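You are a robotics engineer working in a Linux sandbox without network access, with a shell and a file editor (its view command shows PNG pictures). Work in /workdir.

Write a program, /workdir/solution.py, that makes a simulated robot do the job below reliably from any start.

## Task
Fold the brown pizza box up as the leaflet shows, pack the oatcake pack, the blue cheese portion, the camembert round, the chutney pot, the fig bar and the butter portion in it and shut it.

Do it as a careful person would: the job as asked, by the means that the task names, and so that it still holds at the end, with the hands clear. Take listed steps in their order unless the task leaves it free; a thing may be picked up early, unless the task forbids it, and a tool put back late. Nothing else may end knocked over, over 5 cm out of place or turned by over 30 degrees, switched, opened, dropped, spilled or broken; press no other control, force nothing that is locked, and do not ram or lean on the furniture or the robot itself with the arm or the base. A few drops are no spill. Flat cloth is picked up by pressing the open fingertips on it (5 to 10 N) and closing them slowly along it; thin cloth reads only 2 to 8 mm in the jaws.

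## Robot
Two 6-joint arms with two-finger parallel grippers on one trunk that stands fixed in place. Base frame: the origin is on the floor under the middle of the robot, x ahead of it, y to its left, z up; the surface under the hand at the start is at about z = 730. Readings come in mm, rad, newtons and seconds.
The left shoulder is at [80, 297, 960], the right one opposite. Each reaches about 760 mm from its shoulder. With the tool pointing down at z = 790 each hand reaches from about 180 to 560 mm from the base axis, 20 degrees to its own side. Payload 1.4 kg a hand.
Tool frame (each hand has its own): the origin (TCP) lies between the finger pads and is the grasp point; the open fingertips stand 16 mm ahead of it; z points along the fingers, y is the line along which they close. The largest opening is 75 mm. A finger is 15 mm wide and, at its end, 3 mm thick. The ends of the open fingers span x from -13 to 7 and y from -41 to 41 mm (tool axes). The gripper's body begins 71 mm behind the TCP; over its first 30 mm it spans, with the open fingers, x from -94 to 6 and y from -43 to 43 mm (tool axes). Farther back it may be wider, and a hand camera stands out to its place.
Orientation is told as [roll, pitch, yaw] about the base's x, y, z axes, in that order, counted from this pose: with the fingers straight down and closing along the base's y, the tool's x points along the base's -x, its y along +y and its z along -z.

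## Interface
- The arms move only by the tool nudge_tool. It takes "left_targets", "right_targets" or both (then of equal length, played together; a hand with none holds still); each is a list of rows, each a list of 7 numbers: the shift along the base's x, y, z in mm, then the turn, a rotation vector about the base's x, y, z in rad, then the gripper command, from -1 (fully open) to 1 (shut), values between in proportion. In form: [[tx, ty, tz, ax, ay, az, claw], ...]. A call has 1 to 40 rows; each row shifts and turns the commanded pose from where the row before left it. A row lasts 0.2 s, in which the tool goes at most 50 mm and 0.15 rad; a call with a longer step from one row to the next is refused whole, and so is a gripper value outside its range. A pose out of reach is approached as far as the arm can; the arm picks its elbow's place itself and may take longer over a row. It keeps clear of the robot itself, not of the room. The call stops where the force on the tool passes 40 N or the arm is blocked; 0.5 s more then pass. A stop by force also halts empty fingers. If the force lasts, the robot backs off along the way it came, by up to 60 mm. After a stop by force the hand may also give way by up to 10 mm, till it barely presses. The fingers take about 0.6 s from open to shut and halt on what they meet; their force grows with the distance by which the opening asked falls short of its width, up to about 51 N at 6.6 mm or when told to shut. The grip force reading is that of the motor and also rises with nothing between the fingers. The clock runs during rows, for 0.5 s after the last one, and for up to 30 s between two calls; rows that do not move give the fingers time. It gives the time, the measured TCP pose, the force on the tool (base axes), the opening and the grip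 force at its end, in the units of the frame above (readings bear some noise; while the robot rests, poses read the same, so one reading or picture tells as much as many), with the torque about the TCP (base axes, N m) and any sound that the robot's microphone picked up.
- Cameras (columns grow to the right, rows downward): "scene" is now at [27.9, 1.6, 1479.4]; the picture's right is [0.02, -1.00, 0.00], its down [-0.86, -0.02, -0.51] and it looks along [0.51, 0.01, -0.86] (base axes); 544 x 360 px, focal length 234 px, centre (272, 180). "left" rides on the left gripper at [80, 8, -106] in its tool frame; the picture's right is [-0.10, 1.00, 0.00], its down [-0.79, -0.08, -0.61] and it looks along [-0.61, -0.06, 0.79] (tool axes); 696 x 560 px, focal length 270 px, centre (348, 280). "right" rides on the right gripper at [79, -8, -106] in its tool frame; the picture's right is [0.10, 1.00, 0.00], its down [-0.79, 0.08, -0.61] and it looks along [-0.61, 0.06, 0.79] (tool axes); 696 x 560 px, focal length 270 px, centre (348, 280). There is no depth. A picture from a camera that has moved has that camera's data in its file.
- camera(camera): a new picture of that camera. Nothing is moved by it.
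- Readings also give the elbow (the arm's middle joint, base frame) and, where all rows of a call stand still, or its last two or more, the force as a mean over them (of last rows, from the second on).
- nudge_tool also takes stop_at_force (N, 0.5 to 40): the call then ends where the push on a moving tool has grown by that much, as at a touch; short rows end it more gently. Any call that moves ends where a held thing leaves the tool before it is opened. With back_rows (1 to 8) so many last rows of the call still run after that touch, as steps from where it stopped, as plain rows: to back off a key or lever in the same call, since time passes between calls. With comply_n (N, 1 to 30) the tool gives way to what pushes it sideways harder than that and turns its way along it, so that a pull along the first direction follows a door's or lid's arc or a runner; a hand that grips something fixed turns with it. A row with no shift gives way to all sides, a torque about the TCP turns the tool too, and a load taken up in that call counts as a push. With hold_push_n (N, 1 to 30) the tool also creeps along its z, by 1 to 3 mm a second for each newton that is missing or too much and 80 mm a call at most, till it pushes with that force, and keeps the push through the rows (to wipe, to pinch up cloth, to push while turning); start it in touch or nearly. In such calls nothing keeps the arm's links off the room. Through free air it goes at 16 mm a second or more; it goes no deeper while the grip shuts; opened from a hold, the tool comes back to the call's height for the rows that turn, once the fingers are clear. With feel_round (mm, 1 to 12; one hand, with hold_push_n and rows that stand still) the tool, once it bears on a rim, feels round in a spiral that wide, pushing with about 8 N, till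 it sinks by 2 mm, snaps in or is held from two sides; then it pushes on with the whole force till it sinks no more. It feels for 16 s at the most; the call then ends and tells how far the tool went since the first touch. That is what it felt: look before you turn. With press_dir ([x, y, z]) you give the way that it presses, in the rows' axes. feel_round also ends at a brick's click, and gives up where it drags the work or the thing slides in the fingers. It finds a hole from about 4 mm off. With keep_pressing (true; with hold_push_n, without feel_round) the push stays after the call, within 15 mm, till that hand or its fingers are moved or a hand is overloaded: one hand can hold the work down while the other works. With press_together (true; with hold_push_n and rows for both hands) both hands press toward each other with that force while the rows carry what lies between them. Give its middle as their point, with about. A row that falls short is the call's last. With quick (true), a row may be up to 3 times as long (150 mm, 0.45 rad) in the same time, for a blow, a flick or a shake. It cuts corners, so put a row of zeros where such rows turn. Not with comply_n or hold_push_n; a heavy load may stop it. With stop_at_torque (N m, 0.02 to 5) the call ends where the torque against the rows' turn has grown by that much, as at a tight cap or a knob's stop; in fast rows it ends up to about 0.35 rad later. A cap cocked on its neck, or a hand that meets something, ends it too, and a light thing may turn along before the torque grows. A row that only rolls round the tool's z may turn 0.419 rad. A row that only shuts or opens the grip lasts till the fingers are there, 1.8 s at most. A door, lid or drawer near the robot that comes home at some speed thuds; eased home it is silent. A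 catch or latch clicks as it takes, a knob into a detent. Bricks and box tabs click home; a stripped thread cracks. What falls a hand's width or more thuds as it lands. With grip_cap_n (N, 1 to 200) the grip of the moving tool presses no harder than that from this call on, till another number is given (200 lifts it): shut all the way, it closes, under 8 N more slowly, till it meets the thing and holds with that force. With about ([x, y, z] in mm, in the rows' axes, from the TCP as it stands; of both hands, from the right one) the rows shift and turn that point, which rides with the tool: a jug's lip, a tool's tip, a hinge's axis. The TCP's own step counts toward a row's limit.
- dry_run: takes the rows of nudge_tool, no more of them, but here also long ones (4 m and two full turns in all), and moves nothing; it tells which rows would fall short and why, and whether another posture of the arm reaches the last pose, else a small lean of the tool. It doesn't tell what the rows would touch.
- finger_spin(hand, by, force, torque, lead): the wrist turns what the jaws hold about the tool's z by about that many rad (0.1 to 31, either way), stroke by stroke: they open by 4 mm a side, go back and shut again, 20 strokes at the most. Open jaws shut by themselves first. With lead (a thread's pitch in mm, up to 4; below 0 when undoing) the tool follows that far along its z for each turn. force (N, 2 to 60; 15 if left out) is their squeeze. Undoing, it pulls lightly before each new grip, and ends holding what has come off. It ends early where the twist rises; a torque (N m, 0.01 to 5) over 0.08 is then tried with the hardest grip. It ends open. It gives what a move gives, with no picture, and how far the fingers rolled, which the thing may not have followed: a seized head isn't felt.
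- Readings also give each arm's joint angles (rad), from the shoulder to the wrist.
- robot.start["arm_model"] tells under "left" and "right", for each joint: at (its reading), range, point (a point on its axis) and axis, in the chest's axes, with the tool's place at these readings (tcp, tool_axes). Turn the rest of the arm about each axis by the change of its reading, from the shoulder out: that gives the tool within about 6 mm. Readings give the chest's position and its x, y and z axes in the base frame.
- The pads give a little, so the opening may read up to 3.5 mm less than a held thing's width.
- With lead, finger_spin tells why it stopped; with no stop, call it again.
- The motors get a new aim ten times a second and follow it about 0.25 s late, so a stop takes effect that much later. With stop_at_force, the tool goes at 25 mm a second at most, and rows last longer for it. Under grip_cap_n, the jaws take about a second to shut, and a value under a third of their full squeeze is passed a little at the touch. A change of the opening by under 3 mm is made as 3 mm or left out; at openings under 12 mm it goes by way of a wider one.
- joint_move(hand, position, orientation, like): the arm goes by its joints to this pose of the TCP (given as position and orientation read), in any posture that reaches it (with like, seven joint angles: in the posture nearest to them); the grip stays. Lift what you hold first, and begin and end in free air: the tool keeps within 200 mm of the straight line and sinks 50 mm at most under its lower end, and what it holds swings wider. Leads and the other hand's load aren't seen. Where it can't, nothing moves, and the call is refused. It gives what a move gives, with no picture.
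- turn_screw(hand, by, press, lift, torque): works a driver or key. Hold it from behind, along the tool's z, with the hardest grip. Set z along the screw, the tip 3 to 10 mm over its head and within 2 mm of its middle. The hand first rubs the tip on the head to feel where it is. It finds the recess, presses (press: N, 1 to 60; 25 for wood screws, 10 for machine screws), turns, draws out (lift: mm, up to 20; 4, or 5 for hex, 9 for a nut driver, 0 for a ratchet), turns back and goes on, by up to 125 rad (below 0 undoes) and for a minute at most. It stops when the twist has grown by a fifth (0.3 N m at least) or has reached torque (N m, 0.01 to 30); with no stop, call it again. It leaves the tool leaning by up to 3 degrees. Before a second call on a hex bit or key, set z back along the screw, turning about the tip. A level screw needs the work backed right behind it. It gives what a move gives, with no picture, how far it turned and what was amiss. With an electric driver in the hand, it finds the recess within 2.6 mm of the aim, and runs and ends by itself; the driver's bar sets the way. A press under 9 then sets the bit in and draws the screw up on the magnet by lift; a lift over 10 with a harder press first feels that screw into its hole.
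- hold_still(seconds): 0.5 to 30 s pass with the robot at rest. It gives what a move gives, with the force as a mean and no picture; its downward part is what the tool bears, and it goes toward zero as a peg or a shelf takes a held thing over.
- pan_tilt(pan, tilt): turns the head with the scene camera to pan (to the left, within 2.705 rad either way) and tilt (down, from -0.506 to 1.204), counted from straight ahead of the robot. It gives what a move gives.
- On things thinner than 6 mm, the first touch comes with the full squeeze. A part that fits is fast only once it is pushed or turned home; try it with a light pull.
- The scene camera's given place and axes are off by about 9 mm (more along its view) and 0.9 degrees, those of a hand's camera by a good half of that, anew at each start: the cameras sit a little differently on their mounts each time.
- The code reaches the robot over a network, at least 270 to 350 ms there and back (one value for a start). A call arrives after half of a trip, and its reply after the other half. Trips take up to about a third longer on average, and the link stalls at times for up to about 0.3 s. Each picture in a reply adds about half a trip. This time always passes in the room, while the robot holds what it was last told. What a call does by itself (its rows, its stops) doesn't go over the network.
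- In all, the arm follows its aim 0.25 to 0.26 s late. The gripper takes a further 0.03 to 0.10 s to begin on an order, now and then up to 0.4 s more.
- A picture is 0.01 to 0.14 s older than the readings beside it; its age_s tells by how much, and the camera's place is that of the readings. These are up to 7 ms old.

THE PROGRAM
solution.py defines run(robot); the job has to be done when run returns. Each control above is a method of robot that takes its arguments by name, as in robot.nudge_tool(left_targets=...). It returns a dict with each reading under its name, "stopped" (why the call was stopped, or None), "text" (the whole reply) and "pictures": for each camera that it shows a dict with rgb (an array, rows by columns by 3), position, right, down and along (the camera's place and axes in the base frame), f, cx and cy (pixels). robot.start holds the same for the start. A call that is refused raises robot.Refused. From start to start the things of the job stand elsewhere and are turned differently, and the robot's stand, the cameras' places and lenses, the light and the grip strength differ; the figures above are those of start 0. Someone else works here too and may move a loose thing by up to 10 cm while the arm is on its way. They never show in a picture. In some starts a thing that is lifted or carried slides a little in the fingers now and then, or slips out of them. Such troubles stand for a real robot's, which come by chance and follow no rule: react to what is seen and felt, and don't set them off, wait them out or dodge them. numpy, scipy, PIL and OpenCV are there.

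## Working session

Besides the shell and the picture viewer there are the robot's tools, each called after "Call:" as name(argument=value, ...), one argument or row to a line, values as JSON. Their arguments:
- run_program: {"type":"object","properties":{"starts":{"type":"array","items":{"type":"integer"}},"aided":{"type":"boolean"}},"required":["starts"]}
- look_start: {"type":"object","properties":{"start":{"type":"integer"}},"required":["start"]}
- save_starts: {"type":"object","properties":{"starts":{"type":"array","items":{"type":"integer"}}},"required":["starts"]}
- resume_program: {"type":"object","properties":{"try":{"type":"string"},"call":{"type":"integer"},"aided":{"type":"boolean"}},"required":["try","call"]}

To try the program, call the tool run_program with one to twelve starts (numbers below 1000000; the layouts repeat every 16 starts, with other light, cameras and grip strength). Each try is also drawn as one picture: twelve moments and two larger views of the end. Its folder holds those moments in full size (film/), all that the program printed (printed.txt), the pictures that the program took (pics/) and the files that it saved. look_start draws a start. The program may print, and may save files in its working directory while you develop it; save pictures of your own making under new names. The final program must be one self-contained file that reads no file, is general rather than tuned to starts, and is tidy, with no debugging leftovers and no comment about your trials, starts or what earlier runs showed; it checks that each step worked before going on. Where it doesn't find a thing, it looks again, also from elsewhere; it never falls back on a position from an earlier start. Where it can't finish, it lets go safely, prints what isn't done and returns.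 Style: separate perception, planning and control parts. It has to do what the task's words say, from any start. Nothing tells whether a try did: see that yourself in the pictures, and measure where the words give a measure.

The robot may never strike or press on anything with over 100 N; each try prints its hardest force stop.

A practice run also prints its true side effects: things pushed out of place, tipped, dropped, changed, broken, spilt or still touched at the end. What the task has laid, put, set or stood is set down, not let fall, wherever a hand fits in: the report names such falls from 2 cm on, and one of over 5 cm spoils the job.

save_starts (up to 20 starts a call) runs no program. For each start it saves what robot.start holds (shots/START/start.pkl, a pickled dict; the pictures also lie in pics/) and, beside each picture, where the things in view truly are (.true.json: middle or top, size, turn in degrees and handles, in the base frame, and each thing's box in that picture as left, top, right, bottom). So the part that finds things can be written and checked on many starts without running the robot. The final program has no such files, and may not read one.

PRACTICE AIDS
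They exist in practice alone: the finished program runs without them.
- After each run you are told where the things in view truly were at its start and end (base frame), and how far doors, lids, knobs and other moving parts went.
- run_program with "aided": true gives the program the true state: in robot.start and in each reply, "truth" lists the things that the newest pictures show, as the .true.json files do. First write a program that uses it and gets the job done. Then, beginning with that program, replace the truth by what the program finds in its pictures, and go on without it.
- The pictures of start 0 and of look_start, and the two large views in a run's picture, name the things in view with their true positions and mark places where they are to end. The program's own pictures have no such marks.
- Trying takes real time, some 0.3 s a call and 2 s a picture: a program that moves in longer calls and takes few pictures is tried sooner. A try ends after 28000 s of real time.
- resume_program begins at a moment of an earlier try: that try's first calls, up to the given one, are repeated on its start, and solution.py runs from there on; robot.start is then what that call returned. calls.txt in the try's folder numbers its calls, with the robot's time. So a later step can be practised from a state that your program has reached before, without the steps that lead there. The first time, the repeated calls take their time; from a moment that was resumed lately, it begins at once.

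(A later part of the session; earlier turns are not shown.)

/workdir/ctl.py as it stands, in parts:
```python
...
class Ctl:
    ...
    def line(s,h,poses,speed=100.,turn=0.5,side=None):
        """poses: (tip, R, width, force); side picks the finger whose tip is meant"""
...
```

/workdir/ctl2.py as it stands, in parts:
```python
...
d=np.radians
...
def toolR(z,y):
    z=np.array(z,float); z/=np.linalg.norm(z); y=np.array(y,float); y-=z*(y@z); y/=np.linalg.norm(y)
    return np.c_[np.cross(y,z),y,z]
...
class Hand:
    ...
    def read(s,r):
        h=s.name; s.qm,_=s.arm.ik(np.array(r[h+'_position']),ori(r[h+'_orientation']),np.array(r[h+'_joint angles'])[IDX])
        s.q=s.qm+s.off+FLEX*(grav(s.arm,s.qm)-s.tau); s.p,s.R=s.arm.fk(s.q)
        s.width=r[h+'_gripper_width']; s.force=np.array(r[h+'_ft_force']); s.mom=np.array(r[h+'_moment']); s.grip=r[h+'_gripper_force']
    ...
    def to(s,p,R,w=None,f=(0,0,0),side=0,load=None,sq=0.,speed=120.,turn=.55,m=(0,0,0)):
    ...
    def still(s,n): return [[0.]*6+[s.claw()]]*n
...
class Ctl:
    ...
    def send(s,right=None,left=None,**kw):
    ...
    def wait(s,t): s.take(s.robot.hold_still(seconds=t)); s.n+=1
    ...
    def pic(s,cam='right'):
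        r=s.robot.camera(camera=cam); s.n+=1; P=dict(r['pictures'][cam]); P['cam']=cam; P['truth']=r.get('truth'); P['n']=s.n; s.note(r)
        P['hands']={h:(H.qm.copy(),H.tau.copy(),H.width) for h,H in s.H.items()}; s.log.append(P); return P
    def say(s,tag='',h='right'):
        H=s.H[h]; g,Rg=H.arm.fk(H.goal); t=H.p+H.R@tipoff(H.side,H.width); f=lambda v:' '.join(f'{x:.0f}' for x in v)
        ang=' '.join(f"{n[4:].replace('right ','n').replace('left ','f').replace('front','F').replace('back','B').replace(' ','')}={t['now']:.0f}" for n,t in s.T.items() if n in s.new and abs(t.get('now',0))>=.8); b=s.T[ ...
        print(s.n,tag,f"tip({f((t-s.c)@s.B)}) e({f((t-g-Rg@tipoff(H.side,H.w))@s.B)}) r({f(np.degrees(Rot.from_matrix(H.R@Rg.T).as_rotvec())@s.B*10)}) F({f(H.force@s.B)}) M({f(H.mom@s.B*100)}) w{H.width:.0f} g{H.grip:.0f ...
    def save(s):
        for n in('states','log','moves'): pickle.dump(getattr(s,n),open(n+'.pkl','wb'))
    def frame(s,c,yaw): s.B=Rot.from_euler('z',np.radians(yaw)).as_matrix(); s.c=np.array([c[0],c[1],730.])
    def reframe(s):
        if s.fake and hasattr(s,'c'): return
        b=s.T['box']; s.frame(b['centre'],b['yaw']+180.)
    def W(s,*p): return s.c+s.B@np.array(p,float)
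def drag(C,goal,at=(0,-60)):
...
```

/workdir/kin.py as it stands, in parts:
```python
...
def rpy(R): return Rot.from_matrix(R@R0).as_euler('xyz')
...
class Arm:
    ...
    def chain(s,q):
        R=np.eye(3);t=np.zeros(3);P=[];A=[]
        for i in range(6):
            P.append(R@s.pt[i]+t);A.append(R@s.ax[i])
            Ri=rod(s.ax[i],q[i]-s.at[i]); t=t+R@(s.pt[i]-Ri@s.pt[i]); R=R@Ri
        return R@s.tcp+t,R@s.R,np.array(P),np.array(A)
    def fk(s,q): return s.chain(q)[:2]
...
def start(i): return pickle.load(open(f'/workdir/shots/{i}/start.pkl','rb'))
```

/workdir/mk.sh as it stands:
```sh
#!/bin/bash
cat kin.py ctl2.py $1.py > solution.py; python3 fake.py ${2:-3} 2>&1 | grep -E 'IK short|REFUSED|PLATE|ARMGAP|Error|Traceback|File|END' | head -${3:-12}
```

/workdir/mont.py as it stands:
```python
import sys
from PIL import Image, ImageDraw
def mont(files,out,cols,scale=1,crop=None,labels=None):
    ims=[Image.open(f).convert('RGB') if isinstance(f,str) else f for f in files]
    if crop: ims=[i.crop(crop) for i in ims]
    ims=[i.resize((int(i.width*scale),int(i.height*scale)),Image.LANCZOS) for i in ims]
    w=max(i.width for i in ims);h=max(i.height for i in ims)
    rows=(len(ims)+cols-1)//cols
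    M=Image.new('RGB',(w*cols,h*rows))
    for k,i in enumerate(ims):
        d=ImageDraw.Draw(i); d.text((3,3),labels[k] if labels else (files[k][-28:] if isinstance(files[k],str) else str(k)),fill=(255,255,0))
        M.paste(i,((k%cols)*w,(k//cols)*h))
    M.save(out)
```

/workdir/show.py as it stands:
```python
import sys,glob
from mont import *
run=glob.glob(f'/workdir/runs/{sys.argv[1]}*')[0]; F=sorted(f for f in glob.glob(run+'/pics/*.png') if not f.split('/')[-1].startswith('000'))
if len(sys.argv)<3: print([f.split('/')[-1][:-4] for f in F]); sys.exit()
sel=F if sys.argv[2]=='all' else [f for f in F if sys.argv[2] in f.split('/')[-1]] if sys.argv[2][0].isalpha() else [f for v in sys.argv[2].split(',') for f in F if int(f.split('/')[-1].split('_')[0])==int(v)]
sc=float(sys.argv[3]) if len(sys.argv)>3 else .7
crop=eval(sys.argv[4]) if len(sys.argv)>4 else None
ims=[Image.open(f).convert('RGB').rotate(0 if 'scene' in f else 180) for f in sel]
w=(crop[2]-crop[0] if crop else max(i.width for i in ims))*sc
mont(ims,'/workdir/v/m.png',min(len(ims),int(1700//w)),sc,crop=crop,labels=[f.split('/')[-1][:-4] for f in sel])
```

```bash
cd /workdir; cat e14.py | head -40; grep -v EXTRA runs/019_start4/printed.txt | cut -c1-220 | head -40; python3 show.py 026 right 0.8 "(140,130,560,480)"
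```

```text
def run(robot):
    C=Ctl(robot,('016',7)); C.frame([447,-149],4); W=C.W; H=C.Rt
    for cap,N,phis in [(12,18,[8,0,-10,-20]),(18,24,[0,-25])]:
        B=C.B
        def RR(t): return toolR(B@[np.sin(d(t)),0,-np.cos(d(t))],-B@[1,0,0])
        def go(x,z,t,w=None,f=(0,0,0),sp=60,turn=.6,**kw):
            C.send({'right':C.line('right',[(W(x,0,z),RR(t),w,B@f)],sp,side=-1,turn=turn)},**kw); C.say('right',f'x{x:.0f} z{z:.0f} t{t}')
        go(-76,50,16,75,sp=150,grip_cap_n=200); go(-76,8,16); go(-76,3,16,f=(0,0,-N)); C.pic('right')
        rows=C.line('right',[(W(-76,0,3),RR(16),66,B@(0,0,-N))],60,side=-1)
        for r in rows: r[6]=1
        rows+=[[0]*6+[1]]*5
        C.send({'right':rows},grip_cap_n=cap); C.say('right','closed'); C.pic('right')
        for ph in phis:
            w=H.width; H.claw=claw_of(w)
            rows=C.line('right',[(W(-76,0,3),RR(ph),w-1,B@(0,0,-N))],60,side=-1,turn=.4)
            for r in rows: r[6]=1
            C.send({'right':rows}); C.say('right',f'cap{cap} N{N} phi{ph}'); C.pic('right')
        H.claw=claw_of(H.width)
        go(-76,3,phis[-1],75,f=(0,0,-3),grip_cap_n=200); go(-90,70,phis[-1],75); C.pic('right'); reframe(C)
8 x-76 z50 t16 r tip [-80.4  -4.1  46.6] err [-4.4 -4.1 -3.4] rot [-0.3  0.9 -1.2] F [ 3.9  2.3 -2.8] w 75.0 g 0.1 |  box=[447.0, -149.0, 731.0] -176.0 t0
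9 x-76 z8 t16 r tip [-80.3  -2.9   5.2] err [-4.3 -2.9 -2.8] rot [-1.   0.7  0.5] F [-0.1  0.3  3. ] w 75.0 g 0.0 |  box=[447.0, -149.0, 731.0] -176.0 t0
10 x-76 z3 t16 r tip [-95.2  -5.7  -7.2] err [-19.2  -5.7 -10.2] rot [-0.9  3.9  0.4] F [ 0.6 -1.4 20.5] w 75.0 g 0.2 |  box=[447.0, -149.0, 731.0] -176.0 t0
12 closed r tip [-88.6  -6.4  -5.1] err [-12.6  -6.4  -8.1] rot [-1.5  3.   0.3] F [-2.   0.1 18.1] w 53.7 g 2.2 |  box=[447.0, -149.0, 731.0] -175.0 t0
14 cap12 N18 phi8 r tip [-93.1  -5.3  -4.2] err [-17.1  -5.3  -7.2] rot [-1.5  3.   0.2] F [-4.9  0.5 18.7] w 51.3 g 12.6 | R_side=10 box=[446.0, -149.0, 731.0] -175.0 t0
16 cap12 N18 phi0 r tip [-94.4  -4.6  -2. ] err [-18.4  -4.6  -5. ] rot [-1.3  3.5  0.2] F [-6.9  0.3 19.1] w 50.7 g 10.0 | R_side=19 box=[447.0, -149.0, 731.0] -175.0 t0
18 cap12 N18 phi-10 r tip [-94.2  -3.8   0.3] err [-18.2  -3.8  -2.7] rot [-1.2  3.4  0.2] F [-5.8 -1.1 19.2] w 49.8 g 12.3 | R_side=31 box=[447.0, -149.0, 731.0] -175.0 t0
20 cap12 N18 phi-20 r tip [-93.3  -3.1   3. ] err [-17.3  -3.1  -0. ] rot [-1.   3.1  0.2] F [-6.8 -1.  19.9] w 48.9 g 7.7 | R_side=42 box=[447.0, -149.0, 731.0] -175.0 t0
22 x-76 z3 t-20 r tip [-93.6  -3.7   4.5] err [-17.6  -3.7   1.5] rot [-1.1  3.8 -0.2] F [4.2 2.6 0.8] w 74.7 g 0.1 | R_side=17 box=[447.0, -149.0, 731.0] -175.0 t0
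23 x-90 z70 t-20 r tip [-88.7  -2.   68. ] err [ 1.3 -2.  -2. ] rot [-0.1 -0.  -0.2] F [ 1.4 -0.7 -2.9] w 75.0 g 0.0 | R_side=17 box=[447.0, -149.0, 732.0] -176.0 t0
25 x-76 z50 t16 r tip [-86.2  -4.6  44. ] err [-10.1  -4.6  -6. ] rot [-0.9  2.7  0.1] F [ 3.5  2.2 -2.2] w 75.0 g 0.1 | R_side=17 box=[447.0, -149.0, 732.0] -176.0 t0
26 x-76 z8 t16 r tip [-79.2  -2.4   4.3] err [-3.2 -2.4 -3.7] rot [-0.6  0.7 -0.2] F [1.  0.  2.6] w 75.0 g 0.0 | R_side=17 box=[447.0, -149.0, 732.0] -176.0 t0
27 x-76 z3 t16 r tip [-97.6  -9.2 -10.3] err [-21.6  -9.2 -13.3] rot [-1.3  4.7  0.2] F [-0.7  0.1 24.9] w 75.0 g 0.5 | R_side=17 box=[447.0, -150.0, 731.0] -175.0 t0
29 closed r tip [-89.6  -8.2  -6.4] err [-13.6  -8.2  -9.4] rot [-1.6  3.3  0.2] F [-2.1  0.6 22.5] w 54.9 g 3.0 | R_side=17 box=[447.0, -149.0, 731.0] -175.0 t0
31 cap18 N24 phi0 r tip [-87.9  -4.7  -3. ] err [-11.9  -4.7  -6. ] rot [-1.9  2.2  0.4] F [-3.2 -0.1 24.1] w 43.5 g 14.2 | R_side=38 box=[447.0, -149.0, 731.0] -175.0 t0
33 cap18 N24 phi-25 r tip [-92.7  -2.1   2.6] err [-16.7  -2.1  -0.4] rot [-1.3  3.7 -0.5] F [-5.1 -1.  25.1] w 35.1 g 8.4 | R_side=68 box=[447.0, -149.0, 731.0] -175.0 t0
35 x-76 z3 t-25 r tip [-97.  -4.   6.] err [-21.  -4.   3.] rot [-0.8  4.2 -0.9] F [3.2 3.1 1.8] w 74.7 g 0.1 | R_side=33 box=[447.0, -149.0, 731.0] -175.0 t0
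36 x-90 z70 t-25 r tip [-93.2  -3.9  65.3] err [-3.2 -3.9 -4.7] rot [-0.4  0.7 -0.3] F [ 0.  -0.2 -2.4] w 75.0 g 0.2 | R_side=33 box=[448.0, -150.0, 731.0] -176.0 t0
```

View /workdir/v/m.png

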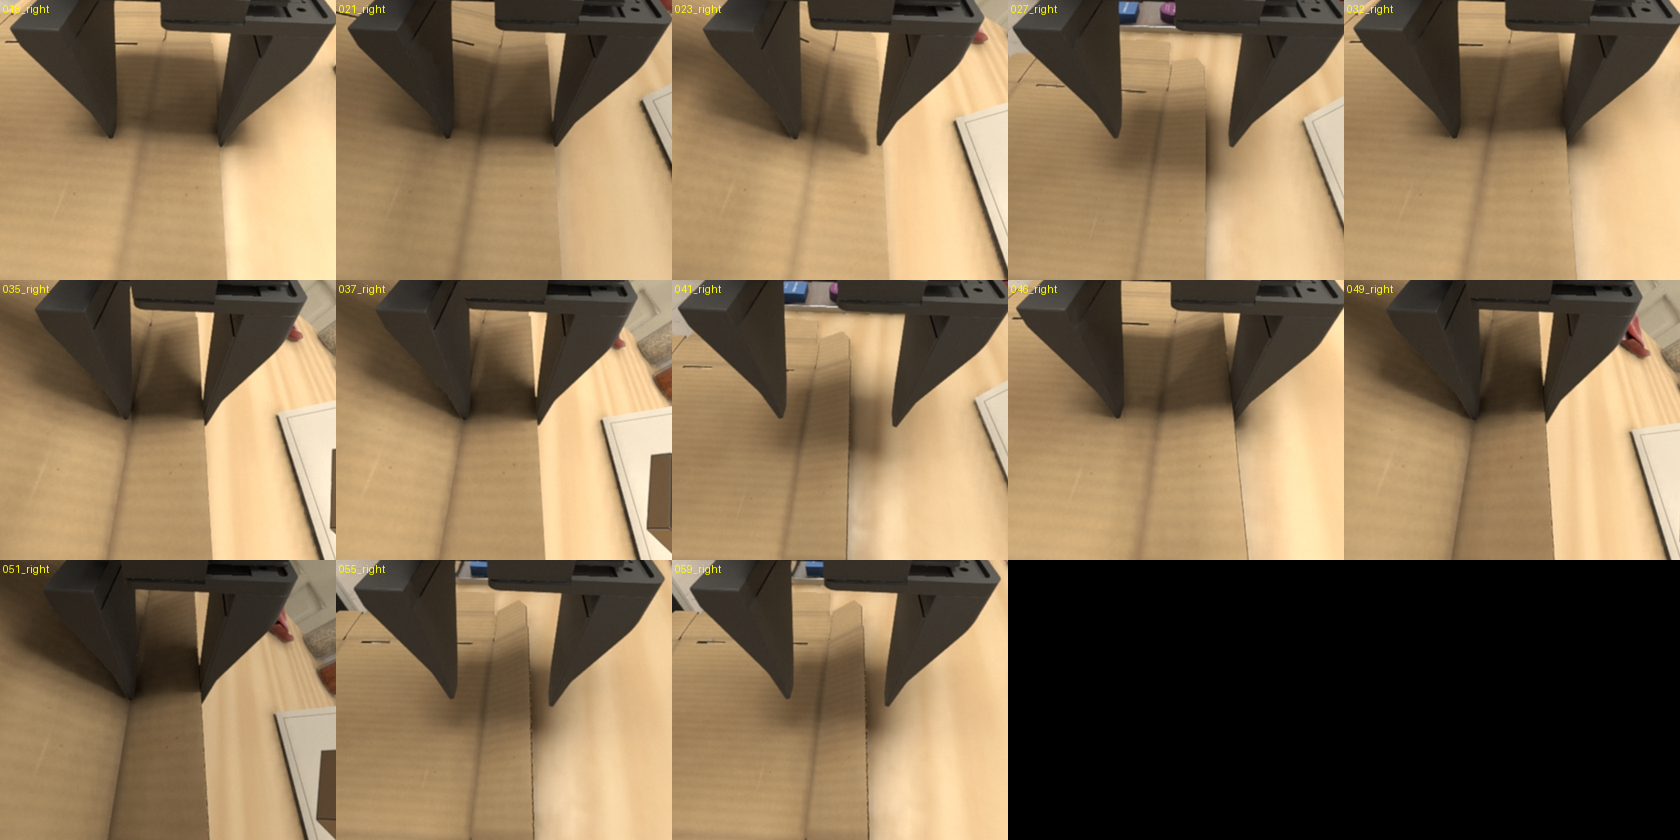

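```bash
cd /workdir
cat >> ctl2.py <<'E'
def corner(C,H,c,e,L,th0,phs,name,N=14,S=25,cam='right',sgn=1,hold=0,ph0=-3,shut=False):
    e=np.array(e,float); up=np.array([0,0,1.]); ax=np.cross(e,up)
    def RR(t): return toolR(e*np.sin(d(t))-up*np.cos(d(t)),-sgn*e)
    p=c-3*e; F=-N*up; ph=ph0; w=min(L*np.cos(d(th0-ph))+20,75)
    C.send(H.to(p+up*(20+L*np.sin(d(th0))),RR(ph),w,side=sgn)+H.to(p+up*5,RR(ph),side=sgn,speed=60)+H.to(p,RR(ph),f=F,side=sgn))
    C.send(H.to(p,RR(ph),w-15,f=F,side=sgn,sq=15)+H.still(2),grip_cap_n=S); C.pic(cam); C.say(f'{name} closed',H.name); p=c-e
    for ph in phs:
        if shut: C.send(H.to(p,H.arm.fk(H.goal)[1],H.width,f=F,side=sgn,sq=75,m=H.m)+H.still(5),grip_cap_n=200); C.pic(cam); C.say(f'{name} shut',H.name)
        C.send(H.to(p,RR(ph),H.width,f=F,side=sgn,sq=75 if shut else 15,m=ax*.7,turn=.35)); C.pic(cam); C.say(f'{name} ph{ph}',H.name)
    for k in range(hold): C.wait(15); C.pic(cam); C.say('held',H.name)
    p=c-4*e; C.send(H.to(p,RR(max(ph-45,0)),H.width,f=-8*up,side=sgn,sq=5)+H.to(p,RR(max(ph-45,0)),65,f=-8*up,side=sgn),grip_cap_n=200)
    C.send(H.to(p+up*5,RR(0),side=sgn)+H.to(p+up*60,RR(0),side=sgn)); C.pic(cam); C.say(f'{name} up',H.name)
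E
cat > e21.py <<'E'
def run(robot):
    C=Ctl(robot,('026',30)); H=C.Rt; C.frame([333,-163],5.); W=C.W
    ang=lambda n,k: k if C.fake else C.T['box '+n]['now']
    corner(C,H,W(94,-10,3),C.B[:,0],49,24,[25,55],'c1'); C.reframe()
    t=ang('left side',40)
    corner(C,H,W(94,-10,3),C.B[:,0],49,t,[25,55],'c2',hold=2); C.reframe()
    t=ang('left side',58)
    corner(C,H,W(94,-10,3),C.B[:,0],49,t,[15,35,55],'c3',shut=True); C.reframe()
E
./mk.sh e21 3; sed -n 28,32p runs/026_start3/calls.txt
```

```text
END 42 50.39999999999999
28 46.0 s camera
29 47.9 s nudge_tool
30 50.3 s nudge_tool
31 50.7 s camera
32 52.7 s nudge_tool
```

Call:
resume_program(
  try="026_start3",
  call=30,
  aided=true,
)

```text
start 3: the program ran to its end; ended at 144 s after 42 calls; force stops 0; side effects: none; picture: runs/027_start3/film.png
truly, at the start (base frame, mm): brown pizza box middle [419.0, -136.0, 731.0], turned -179.0 degrees; oatcake pack middle [337.0, 185.0, 743.0], turned -85.0 degrees; brown pizza box inside top [419.0, -138.0, 733.0], turned -179.0 degrees; blue cheese portion middle [343.0, 109.0, 742.0], turned -85.0 degrees; camembert round middle [422.0, 192.0, 743.0], turned -85.0 degrees; chutney pot middle [428.0, 117.0, 743.0], turned -85.0 degrees; fig bar middle [506.0, 200.0, 742.0], turned -85.0 degrees; butter portion middle [513.0, 124.0, 742.0], turned -85.0 degrees; brown pizza box right front ear middle [297.0, -14.0, 731.0], turned to -0.0 degrees (shut 90.0, open 0.0); brown pizza box right side middle [300.0, -139.0, 731.0], turned to 0.0 degrees (shut 90.0, open 0.0); brown pizza box front wall middle [415.0, -12.0, 731.0], turned to -0.0 degrees (shut 90.0, open 0.0); brown pizza box wall top middle [415.0, 15.0, 731.0], turned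 to -0.0 degrees (shut 90.0, open 0.0); brown pizza box inner wall middle [414.0, 43.0, 731.0], turned to 0.0 degrees (shut 90.0, open 0.0); brown pizza box right back ear middle [303.0, -262.0, 731.0], turned to 0.0 degrees (shut 90.0, open 0.0); steel tray middle [425.0, 154.0, 736.0], turned -85.0 degrees; brown pizza box left front ear middle [534.0, -8.0, 731.0], turned to -0.0 degrees (shut 90.0, open 0.0)
truly, at the end (base frame, mm): brown pizza box middle [337.0, -160.0, 732.0], turned -174.0 degrees; oatcake pack middle [337.0, 185.0, 743.0], turned -85.0 degrees; brown pizza box inside top [337.0, -161.0, 733.0], turned -174.0 degrees; blue cheese portion middle [343.0, 109.0, 742.0], turned -85.0 degrees; camembert round middle [422.0, 192.0, 743.0], turned -85.0 degrees; chutney pot middle [428.0, 117.0, 743.0], turned -85.0 degrees; fig bar middle [506.0, 200.0, 742.0], turned -85.0 degrees; butter portion middle [513.0, 124.0, 742.0], turned -85.0 degrees; brown pizza box left side middle [434.0, -149.0, 756.0], turned to 80.8 degrees (shut 90.0, open 0.0); brown pizza box left back ear middle [447.0, -272.0, 756.0], turned to -1.0 degrees (shut 90.0, open 0.0); brown pizza box left front ear middle [421.0, -25.0, 756.0], turned to -1.0 degrees (shut 90.0, open 0.0); brown pizza box back wall middle [350.0, -283.0, 732.0], turned to -0.0 degrees (shut 90.0, open 0.0); brown pizza box front wall middle [324.0, -36.0, 732.0], turned to 0.1 degrees (shut 90.0, open 0.0); brown pizza box wall top middle [321.0, -9.0, 732.0], turned to -0.0 degrees (shut 90.0, open 0.0); brown pizza box inner wall middle [318.0, 19.0, 732.0], turned to 0.0 degrees (shut 90.0, open 0.0); brown pizza box left lid wing middle [471.0, -392.0, 732.0], turned to 0.3 degrees (shut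 90.0, open 0.0)
truly, parts that move: brown pizza box right front ear turns from 90 (shut) to 0 (open) degrees: -0 at the start, -0 to -0 on the way, -0 at the end; brown pizza box right side turns from 90 (shut) to 0 (open) degrees: 0 at the start, 0 to 0.1 on the way, 0.1 at the end; brown pizza box front wall turns from 90 (shut) to 0 (open) degrees: -0 at the start, -0 to 0.4 on the way, 0.1 at the end; brown pizza box wall top turns from 90 (shut) to 0 (open) degrees: -0 at the start, -0 to -0 on the way, -0 at the end; brown pizza box inner wall turns from 90 (shut) to 0 (open) degrees: 0 at the start, 0 to 0 on the way, 0 at the end; brown pizza box right back ear turns from 90 (shut) to 0 (open) degrees: 0 at the start, 0 to 0 on the way, 0 at the end; brown pizza box left front ear turns from 90 (shut) to 0 (open) degrees: -0 at the start, -5.4 to 0.2 on the way, -1 at the end; brown pizza box left side turns from 90 (shut) to 0 (open) degrees: 0.1 at the start, 0.1 to 137.3 on the way, 80.8 at the end
33 c1 closed tip(99 -9 1) e(8 1 -2) r(8 -13 -2) F(3 -0 10) M(-10 26 5) w41 g11 | fside=28 [334 -163 6 t0]
35 c1 ph25 tip(102 -10 9) e(9 0 6) r(8 -12 -5) F(1 -0 13) M(25 48 9) w31 g21 | fside=61 [333 -163 6 t0]
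37 c1 ph55 tip(96 -13 16) e(3 -3 13) r(-3 -22 -14) F(0 0 13) M(9 -2 -14) w15 g4 | fside=137 fBear=-4 fFear=-4 [345 -161 5 t0]
40 c1 up tip(93 -9 60) e(3 1 -3) r(5 -4 0) F(0 2 -3) M(-4 -7 -1) w65 g0 | fside=72 fBear=-1 fFear=-1 [338 -161 6 t0]
43 c2 closed tip(89 -9 0) e(-2 1 -3) r(7 9 -5) F(1 -0 12) M(4 18 -5) w10 g22 | fside=91 fBear=-1 fFear=-1 [339 -161 6 t0]
45 c2 ph25 tip(95 -10 2) e(2 0 -1) r(4 2 -0) F(3 1 10) M(-2 30 3) w2 g27 | fside=114 fBear=-1 fFear=-1 [337 -161 6 t0]
47 c2 ph55 tip(91 -11 2) e(-2 -1 -1) r(1 -0 0) F(3 -1 22) M(32 226 -7) w8 g32 | fside=133 fBear=-1 fFear=-1 [336 -161 6 t0]
49 held tip(90 -11 3) e(-3 -1 -0) r(-3 -4 -1) F(1 -0 21) M(28 202 -30) w9 g23 | fside=134 fBear=-1 fFear=-1 [336 -161 6 t0]
51 held tip(90 -11 3) e(-3 -1 -0) r(-2 -4 -1) F(1 -1 18) M(6 123 -19) w6 g20 | fside=137 fBear=-5 fFear=-5 [336 -161 6 t0]
54 c2 up tip(92 -10 60) e(2 -0 -3) r(3 -1 0) F(-0 1 -2) M(-5 -8 -3) w65 g0 | fside=81 fBear=-1 fFear=-1 [338 -160 6 t0]
57 c3 closed tip(88 -8 0) e(-3 2 -3) r(8 0 -4) F(4 -0 12) M(-2 21 -3) w10 g21 | fside=96 fBear=-1 fFear=-1 [338 -160 6 t0]
59 c3 shut tip(92 -9 0) e(-1 1 -3) r(5 2 -4) F(-5 -2 13) M(-4 2 -4) w6 g17 | fside=94 fBear=-1 fFear=-1 [338 -160 6 t0]
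61 c3 ph15 tip(95 -8 1) e(2 2 -2) r(11 2 0) F(3 0 11) M(36 39 27) w2 g53 | fside=104 fBear=-1 fFear=-1 [337 -160 6 t0]
63 c3 shut tip(95 -8 1) e(2 2 -2) r(9 -6 -0) F(4 1 11) M(16 39 14) w2 g53 | fside=105 fBear=-1 fFear=-1 [337 -159 6 t0]
65 c3 ph35 tip(90 -9 1) e(-3 1 -2) r(6 15 5) F(4 0 20) M(-11 234 -15) w3 g53 | fside=120 fBear=-1 fFear=-1 [335 -160 6 t0]
67 c3 shut tip(92 -8 2) e(-1 2 -1) r(6 9 4) F(3 -1 19) M(-1 172 -12) w2 g53 | fside=120 fBear=-1 fFear=-1 [335 -160 6 t0]
69 c3 ph55 tip(91 -9 3) e(-2 1 -0) r(5 3 2) F(1 -0 26) M(48 299 -11) w5 g53 | fside=137 fBear=-5 fFear=-5 [335 -160 6 t0]
72 c3 up tip(92 -10 61) e(2 -0 -2) r(3 -2 -0) F(0 1 -3) M(-5 -4 -5) w65 g0 | fside=81 fBear=-1 fFear=-1 [337 -160 6 t0]
```

```bash
cd /workdir
cat > e22.py <<'E'
def run(robot):
    C=Ctl(robot,('027',68)); H=C.Rt; C.frame([335,-160],6.); W=C.W; up=np.array([0,0,1.]); e=C.B[:,0]
    ang=lambda n,k: k if C.fake else C.T['box '+n]['now']
    def RR(t): return toolR(e*np.sin(d(t))-up*np.cos(d(t)),-e)
    for k in range(4): C.wait(30)
    C.pic(); C.say('held'); p=W(90,-10,3)
    C.send(H.to(p,RR(10),H.width,f=-8*up,side=1,sq=5)+H.to(p,RR(10),65,f=-8*up,side=1),grip_cap_n=200)
    C.send(H.to(p+up*5,RR(0),side=1)+H.to(p+up*70,RR(0),side=1)); C.pic(); C.say('up'); C.reframe()
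    C.send(H.to(W(-80,-10,80),RR(25),75,side=-1))
    corner(C,H,W(-90,-10,3),-C.B[:,0],49,0,[0,25,48],'n1',sgn=-1,ph0=-30); C.reframe()
    t=ang('right side',60)
    corner(C,H,W(-94,-10,3),-C.B[:,0],49,t,[20,48],'n2',sgn=-1,ph0=-10,hold=4); C.reframe()
    C.wait(30); C.pic('scene'); C.say('later')
E
./mk.sh e22 3
```

```text
PLATE 10 right [ 122. -166.  985.] [ 147. -114.  924.]
PLATE 10 right [ 118. -168.  964.] [ 141. -115.  903.]
PLATE 10 right [ 117. -168.  957.] [ 141. -115.  896.]
PLATE 10 right [ 118. -168.  949.] [ 141. -115.  889.]
PLATE 10 right [ 117. -169.  947.] [ 139. -119.  884.]
PLATE 10 right [ 117. -170.  945.] [ 138. -121.  880.]
PLATE 10 right [ 116. -171.  943.] [ 137. -124.  876.]
PLATE 10 right [ 116. -172.  941.] [ 136. -126.  873.]
PLATE 11 right [ 125. -166.  948.] [ 149. -118.  884.]
PLATE 11 right [ 125. -166.  948.] [ 149. -118.  884.]
PLATE 11 right [ 125. -166.  948.] [ 149. -118.  884.]
PLATE 13 right [ 135. -164.  956.] [ 160. -119.  890.]
```

```bash
cd /workdir; python3 - <<'E'
s=open('e22.py').read()
s=s.replace("    C.send(H.to(W(-80,-10,80),RR(25),75,side=-1))\n","    drag(C,np.array([372,-200.]),at=(-10,-50)); C.pic()\n    C.send(H.to(W(-80,-10,80),RR(15),75,side=-1))\n").replace("ph0=-30","ph0=-20").replace("ph0=-10","ph0=-5")
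open('e22.py','w').write(s)
E
./mk.sh e22 3
```

```text
END 46 48.800000000000004
```

Call:
resume_program(
  try="027_start3",
  call=68,
  aided=true,
)

```text
start 3: the program crashed; ended at 284 s after 16 calls; force stops 0; side effects: none; picture: runs/028_start3/film.png
truly, at the start (base frame, mm): brown pizza box middle [419.0, -136.0, 731.0], turned -179.0 degrees; oatcake pack middle [337.0, 185.0, 743.0], turned -85.0 degrees; brown pizza box inside top [419.0, -138.0, 733.0], turned -179.0 degrees; blue cheese portion middle [343.0, 109.0, 742.0], turned -85.0 degrees; camembert round middle [422.0, 192.0, 743.0], turned -85.0 degrees; chutney pot middle [428.0, 117.0, 743.0], turned -85.0 degrees; fig bar middle [506.0, 200.0, 742.0], turned -85.0 degrees; butter portion middle [513.0, 124.0, 742.0], turned -85.0 degrees; brown pizza box right front ear middle [297.0, -14.0, 731.0], turned to -0.0 degrees (shut 90.0, open 0.0); brown pizza box right side middle [300.0, -139.0, 731.0], turned to 0.0 degrees (shut 90.0, open 0.0); brown pizza box front wall middle [415.0, -12.0, 731.0], turned to -0.0 degrees (shut 90.0, open 0.0); brown pizza box wall top middle [415.0, 15.0, 731.0], turned to -0.0 degrees (shut 90.0, open 0.0); brown pizza box inner wall middle [414.0, 43.0, 731.0], turned to 0.0 degrees (shut 90.0, open 0.0); brown pizza box right back ear middle [303.0, -262.0, 731.0], turned to 0.0 degrees (shut 90.0, open 0.0); steel tray middle [425.0, 154.0, 736.0], turned -85.0 degrees; brown pizza box left front ear middle [534.0, -8.0, 731.0], turned to -0.0 degrees (shut 90.0, open 0.0)
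truly, at the end (base frame, mm): brown pizza box middle [373.0, -199.0, 731.0], turned -175.0 degrees; oatcake pack middle [337.0, 185.0, 743.0], turned -85.0 degrees; brown pizza box inside top [373.0, -201.0, 733.0], turned -175.0 degrees; blue cheese portion middle [343.0, 109.0, 742.0], turned -85.0 degrees; camembert round middle [422.0, 192.0, 743.0], turned -85.0 degrees; chutney pot middle [428.0, 117.0, 743.0], turned -85.0 degrees; fig bar middle [506.0, 200.0, 742.0], turned -85.0 degrees; butter portion middle [513.0, 124.0, 742.0], turned -85.0 degrees; brown pizza box right side middle [254.0, -210.0, 732.0], turned to 0.1 degrees (shut 90.0, open 0.0); brown pizza box right back ear middle [266.0, -333.0, 732.0], turned to 0.2 degrees (shut 90.0, open 0.0); brown pizza box right front ear middle [243.0, -86.0, 732.0], turned to 0.1 degrees (shut 90.0, open 0.0); brown pizza box back wall middle [384.0, -322.0, 732.0], turned to 0.0 degrees (shut 90.0, open 0.0); brown pizza box front wall middle [361.0, -76.0, 732.0], turned to 0.1 degrees (shut 90.0, open 0.0); brown pizza box wall top middle [358.0, -48.0, 732.0], turned to -0.1 degrees (shut 90.0, open 0.0); brown pizza box left side middle [469.0, -190.0, 756.0], turned to 83.9 degrees (shut 90.0, open 0.0); brown pizza box inner wall middle [356.0, -21.0, 732.0], turned to -0.0 degrees (shut 90.0, open 0.0)
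truly, parts that move: brown pizza box right front ear turns from 90 (shut) to 0 (open) degrees: -0 at the start, -0.8 to 0.1 on the way, 0.1 at the end; brown pizza box right side turns from 90 (shut) to 0 (open) degrees: 0 at the start, -0.1 to 0.2 on the way, 0.1 at the end; brown pizza box front wall turns from 90 (shut) to 0 (open) degrees: -0 at the start, -0 to 0.4 on the way, 0.1 at the end; brown pizza box wall top turns from 90 (shut) to 0 (open) degrees: -0 at the start, -0.1 to -0 on the way, -0.1 at the end; brown pizza box inner wall turns from 90 (shut) to 0 (open) degrees: 0 at the start, 0 to 0 on the way, -0 at the end; brown pizza box right back ear turns from 90 (shut) to 0 (open) degrees: 0 at the start, 0 to 0.2 on the way, 0.2 at the end; brown pizza box left front ear turns from 90 (shut) to 0 (open) degrees: -0 at the start, -16 to 0.2 on the way, -4.7 at the end; brown pizza box left side turns from 90 (shut) to 0 (open) degrees: 24.1 at the start, 24.1 to 141.8 on the way, 83.9 at the end
73 held tip(93 -11 3) e(-3 -1 0) r(-1 -1 -5) F(-1 2 21) M(7 157 -47) w2 g53 | fside=142 fBear=-16 fFear=-16 [335 -161 7 t0]
76 up tip(92 -9 71) e(2 1 -2) r(4 -5 1) F(0 0 -2) M(-1 -6 -7) w66 g0 | fside=84 fBear=-4 fFear=-5 flidwing=1 [334 -160 7 t0]
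81 dragged tip(2 -64 62) e(2 -0 -1) r(-0 -5 0) F(-1 -1 -3) M(-5 -4 9) w74 g0 | fside=84 fBear=-4 [373 -199 5 t0]
EXTRA 84 right hand out of reach, approached as far as the arm can row 1 (row 1: the arm would meet the robot's body; short by 20.0 mm and 0.017 rad)
Traceback (most recent call last):
  File "solution.py", line 182, in run
    corner(C,H,W(-90,-10,3),-C.B[:,0],49,0,[0,25,48],'n1',sgn=-1,ph0=-20); C.reframe()
    ~~~~~~^^^^^^^^^^^^^^^^^^^^^^^^^^^^^^^^^^^^^^^^^^^^^^^^^^^^^^^^^^^^^^^
  File "solution.py", line 164, in corner
    C.send(H.to(p+up*(20+L*np.sin(d(th0))),RR(ph),w,side=sgn)+H.to(p+up*5,RR(ph),side=sgn,speed=60)+H.to(p,RR(ph),f=F,side=sgn))
    ~~~~~~^^^^^^^^^^^^^^^^^^^^^^^^^^^^^^^^^^^^^^^^^^^^^^^^^^^^^^^^^^^^^^^^^^^^^^^^^^^^^^^^^^^^^^^^^^^^^^^^^^^^^^^^^^^^^^^^^^^^^^
  File "solution.py", line 104, in send
    r=s.robot.nudge_tool(**{h+'_targets':v[k:k+40] for h,v in rows.items()},**kw); s.n+=1; s.take(r)
                                                                                           ~~~~~~^^^
  File "solution.py", line 117, in take
    if k not in ('stopped','text','time_s','chest position','chest axes','head pan, tilt','truth','pictures') and not k.startswith(('left_','right_')) and 'joints allow' not in k and not k.startswith('stop'): print('EXTRA',s.n,k,v); assert 'out of reach' not in k
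                                                                                                                                                                                                                                                ^^^^^^^^^^^^^^^^^^^^^^^
AssertionError
```

```bash
cd /workdir
tail -5 runs/028_start3/calls.txt; python3 - <<'E'
from kin import *
np.set_printoptions(precision=2,suppress=True,linewidth=170)
A=Arm(start(3),'right'); S=pickle.load(open('runs/028_start3/states.pkl','rb'))
for k in sorted(S)[-3:]:
    s=S[k]['right']; p,R,P,X=A.chain(s['cq']); print(k,s['cq'],p,rpy(R)); print(P.round())
print(A.rng)
E
```

```text
80 276.4 s nudge_tool
81 278.5 s nudge_tool
82 278.8 s camera
83 283.1 s nudge_tool
84 284.2 s nudge_tool
80 [0.06 0.72 1.9  0.52 1.61 0.07] [ 387.89 -283.72  737.24] [-0.04 -0.02 -0.01]
[[  60. -300.  919.]
 [  80. -299.  960.]
 [ 253. -288. 1159.]
 [ 428. -278.  978.]
 [ 469. -276.  905.]
 [ 430. -279.  869.]]
81 [0.08 0.51 1.84 0.8  1.53 0.1 ] [ 376.89 -261.31  821.03] [ 0.04  0.02 -0.02]
[[  60. -300.  919.]
 [  80. -298.  960.]
 [ 209. -287. 1190.]
 [ 425. -269. 1060.]
 [ 463. -266.  986.]
 [ 423. -268.  951.]]
83 [ 0.66 -0.13  2.68  0.38  1.69 -1.03] [ 251.7  -223.36  816.69] [-0.24 -0.01  1.68]
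[[  60. -300.  919.]
 [  76. -288.  960.]
 [  49. -308. 1222.]
 [ 195. -194. 1051.]
 [ 238. -161.  987.]
 [ 216. -184.  944.]]
[[-2.58  3.02]
 [-1.54  2.06]
 [ 0.03  3.05]
 [-1.54  1.54]
 [ 0.03  3.11]
 [-2.06  2.06]]
```

View /workdir/runs/028_start3/film.png

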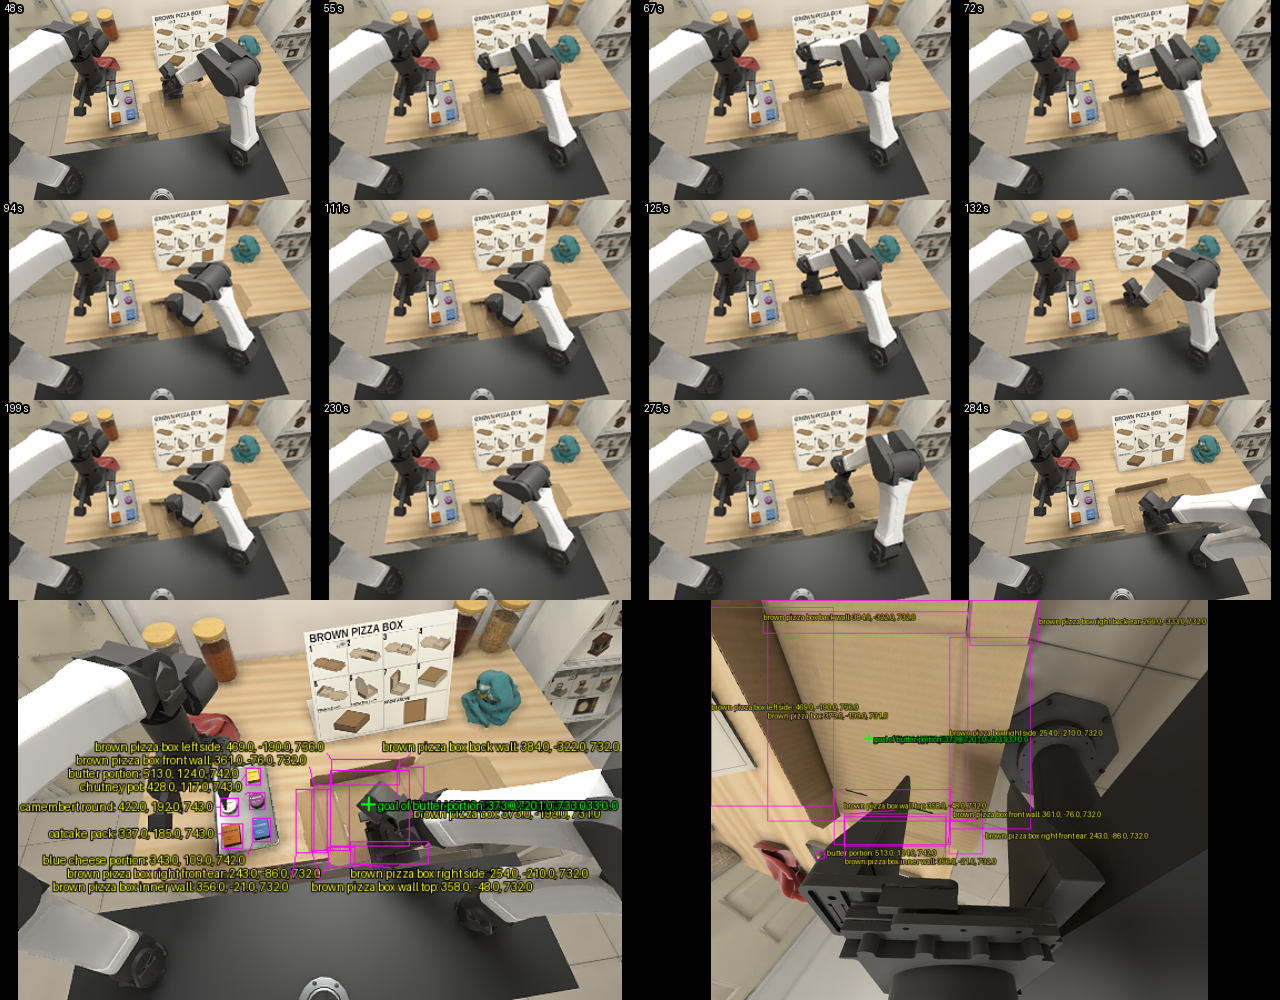

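```bash
cd /workdir; cat rect.py; cat lay.py; cat mont.py; cat > top.py <<'E'
import numpy as np,cv2
from kin import start
from PIL import Image
ims=[]
for i in range(16):
    P=start(i)['pictures']['scene']
    xs=np.arange(1000,100,-4.); ys=np.arange(600,-1100,-4.); Y,X=np.meshgrid(ys,xs)
    v=np.stack([X,Y,0*X+730],-1)-P['position']; z=v@P['along']
    im=cv2.remap(np.array(P['rgb']),(P['cx']+P['f']*(v@P['right'])/z).astype('f4'),(P['cy']+P['f']*(v@P['down'])/z).astype('f4'),cv2.INTER_LINEAR)
    for y in(0,-300,-600,-900): cv2.line(im,(int((600-y)/4),215),(int((600-y)/4),225),(255,255,0),1)
    for x in(300,500,700): cv2.line(im,(0,int((1000-x)/4)),(10,int((1000-x)/4)),(255,255,0),1)
    cv2.putText(im,str(i),(2,14),0,.5,(255,0,0),2); ims.append(im)
Image.fromarray(np.vstack([np.hstack(ims[k:k+4]) for k in range(0,16,4)])).save('v/top.png')
E
python3 top.py
```

```text
import numpy as np, cv2, pickle
from PIL import Image
from scipy.spatial.transform import Rotation as Rot
def camRt(P): 
    R=np.array([P['right'],P['down'],P['along']]); U,_,V=np.linalg.svd(R); return U@V,np.array(P['position'])
def proj(P,R,t,X):
    c=(X-t)@R.T; return np.stack([P['cx']+P['f']*c[...,0]/c[...,2],P['cy']+P['f']*c[...,1]/c[...,2]],-1),c[...,2]
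def boxT(c,yaw):
    a=np.radians(yaw); return np.array([[np.cos(a),-np.sin(a),0],[np.sin(a),np.cos(a),0],[0,0,1]]),np.array([c[0],c[1],730.])
def rectify(P,R,t,B,s=2.5,X=(-165,165),Y=(-400,230),z=3):
    ys=np.arange(Y[1],Y[0],-1/s); xs=np.arange(X[1],X[0],-1/s)
    G=np.stack([np.repeat(xs[:,None],len(ys),1),np.repeat(ys[None],len(xs),0),np.full((len(xs),len(ys)),z)],-1)
    uv,d=proj(P,R,t,G@B[0].T+B[1]); uv[d<1]=-10
    return cv2.remap(P['rgb'],uv[...,0].astype('f4'),uv[...,1].astype('f4'),cv2.INTER_CUBIC)
import json,glob,numpy as np
def truth(i):
    T={}
    for c in('left','right','scene'):
        J=json.load(open(f'/workdir/shots/{i}/pics/000_{c}.true.json'))
        for t in (J if isinstance(J,list) else J['things']): T[t['name']]=t
    return T
if __name__=='__main__':
  np.set_printoptions(precision=0,suppress=True,linewidth=200)
  for i in range(16):
    T=truth(i); b=T['brown pizza box']; a=np.radians(b['yaw']+180); B=np.array([[np.cos(a),-np.sin(a)],[np.sin(a),np.cos(a)]]); c=np.array(b['centre'][:2])
    t=T['steel tray']; g=np.radians(t['yaw']); G=np.array([[np.cos(g),-np.sin(g)],[np.sin(g),np.cos(g)]])
    K=(np.array([[80,135],[-80,135],[-80,-135],[80,-135]])@G.T+t['centre'][:2]-c)@B
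    Lb=(np.array([60,300])-c)@B; Rb=(np.array([60,-300])-c)@B
    print(i,c,(b['yaw']+360)%360-180,'L',Lb,int(np.linalg.norm(Lb)),'R',Rb,int(np.linalg.norm(Rb)),'tray minY',int(K[:,1].min()),'at X',int(K[K[:,1].argmin(),0]),'ctr',K.mean(0),'yaw',round((t['yaw']-b['yaw'])%180), [n for n in T if 'pizza' not in n and n.split()[0] not in('oatcake','blue','camembert','chutney','fig','butter','steel')])
import sys
from PIL import Image, ImageDraw
def mont(files,out,cols,scale=1,crop=None,labels=None):
    ims=[Image.open(f).convert('RGB') if isinstance(f,str) else f for f in files]
    if crop: ims=[i.crop(crop) for i in ims]
    ims=[i.resize((int(i.width*scale),int(i.height*scale)),Image.LANCZOS) for i in ims]
    w=max(i.width for i in ims);h=max(i.height for i in ims)
    rows=(len(ims)+cols-1)//cols
    M=Image.new('RGB',(w*cols,h*rows))
    for k,i in enumerate(ims):
        d=ImageDraw.Draw(i); d.text((3,3),labels[k] if labels else (files[k][-28:] if isinstance(files[k],str) else str(k)),fill=(255,255,0))
        M.paste(i,((k%cols)*w,(k//cols)*h))
    M.save(out)
```

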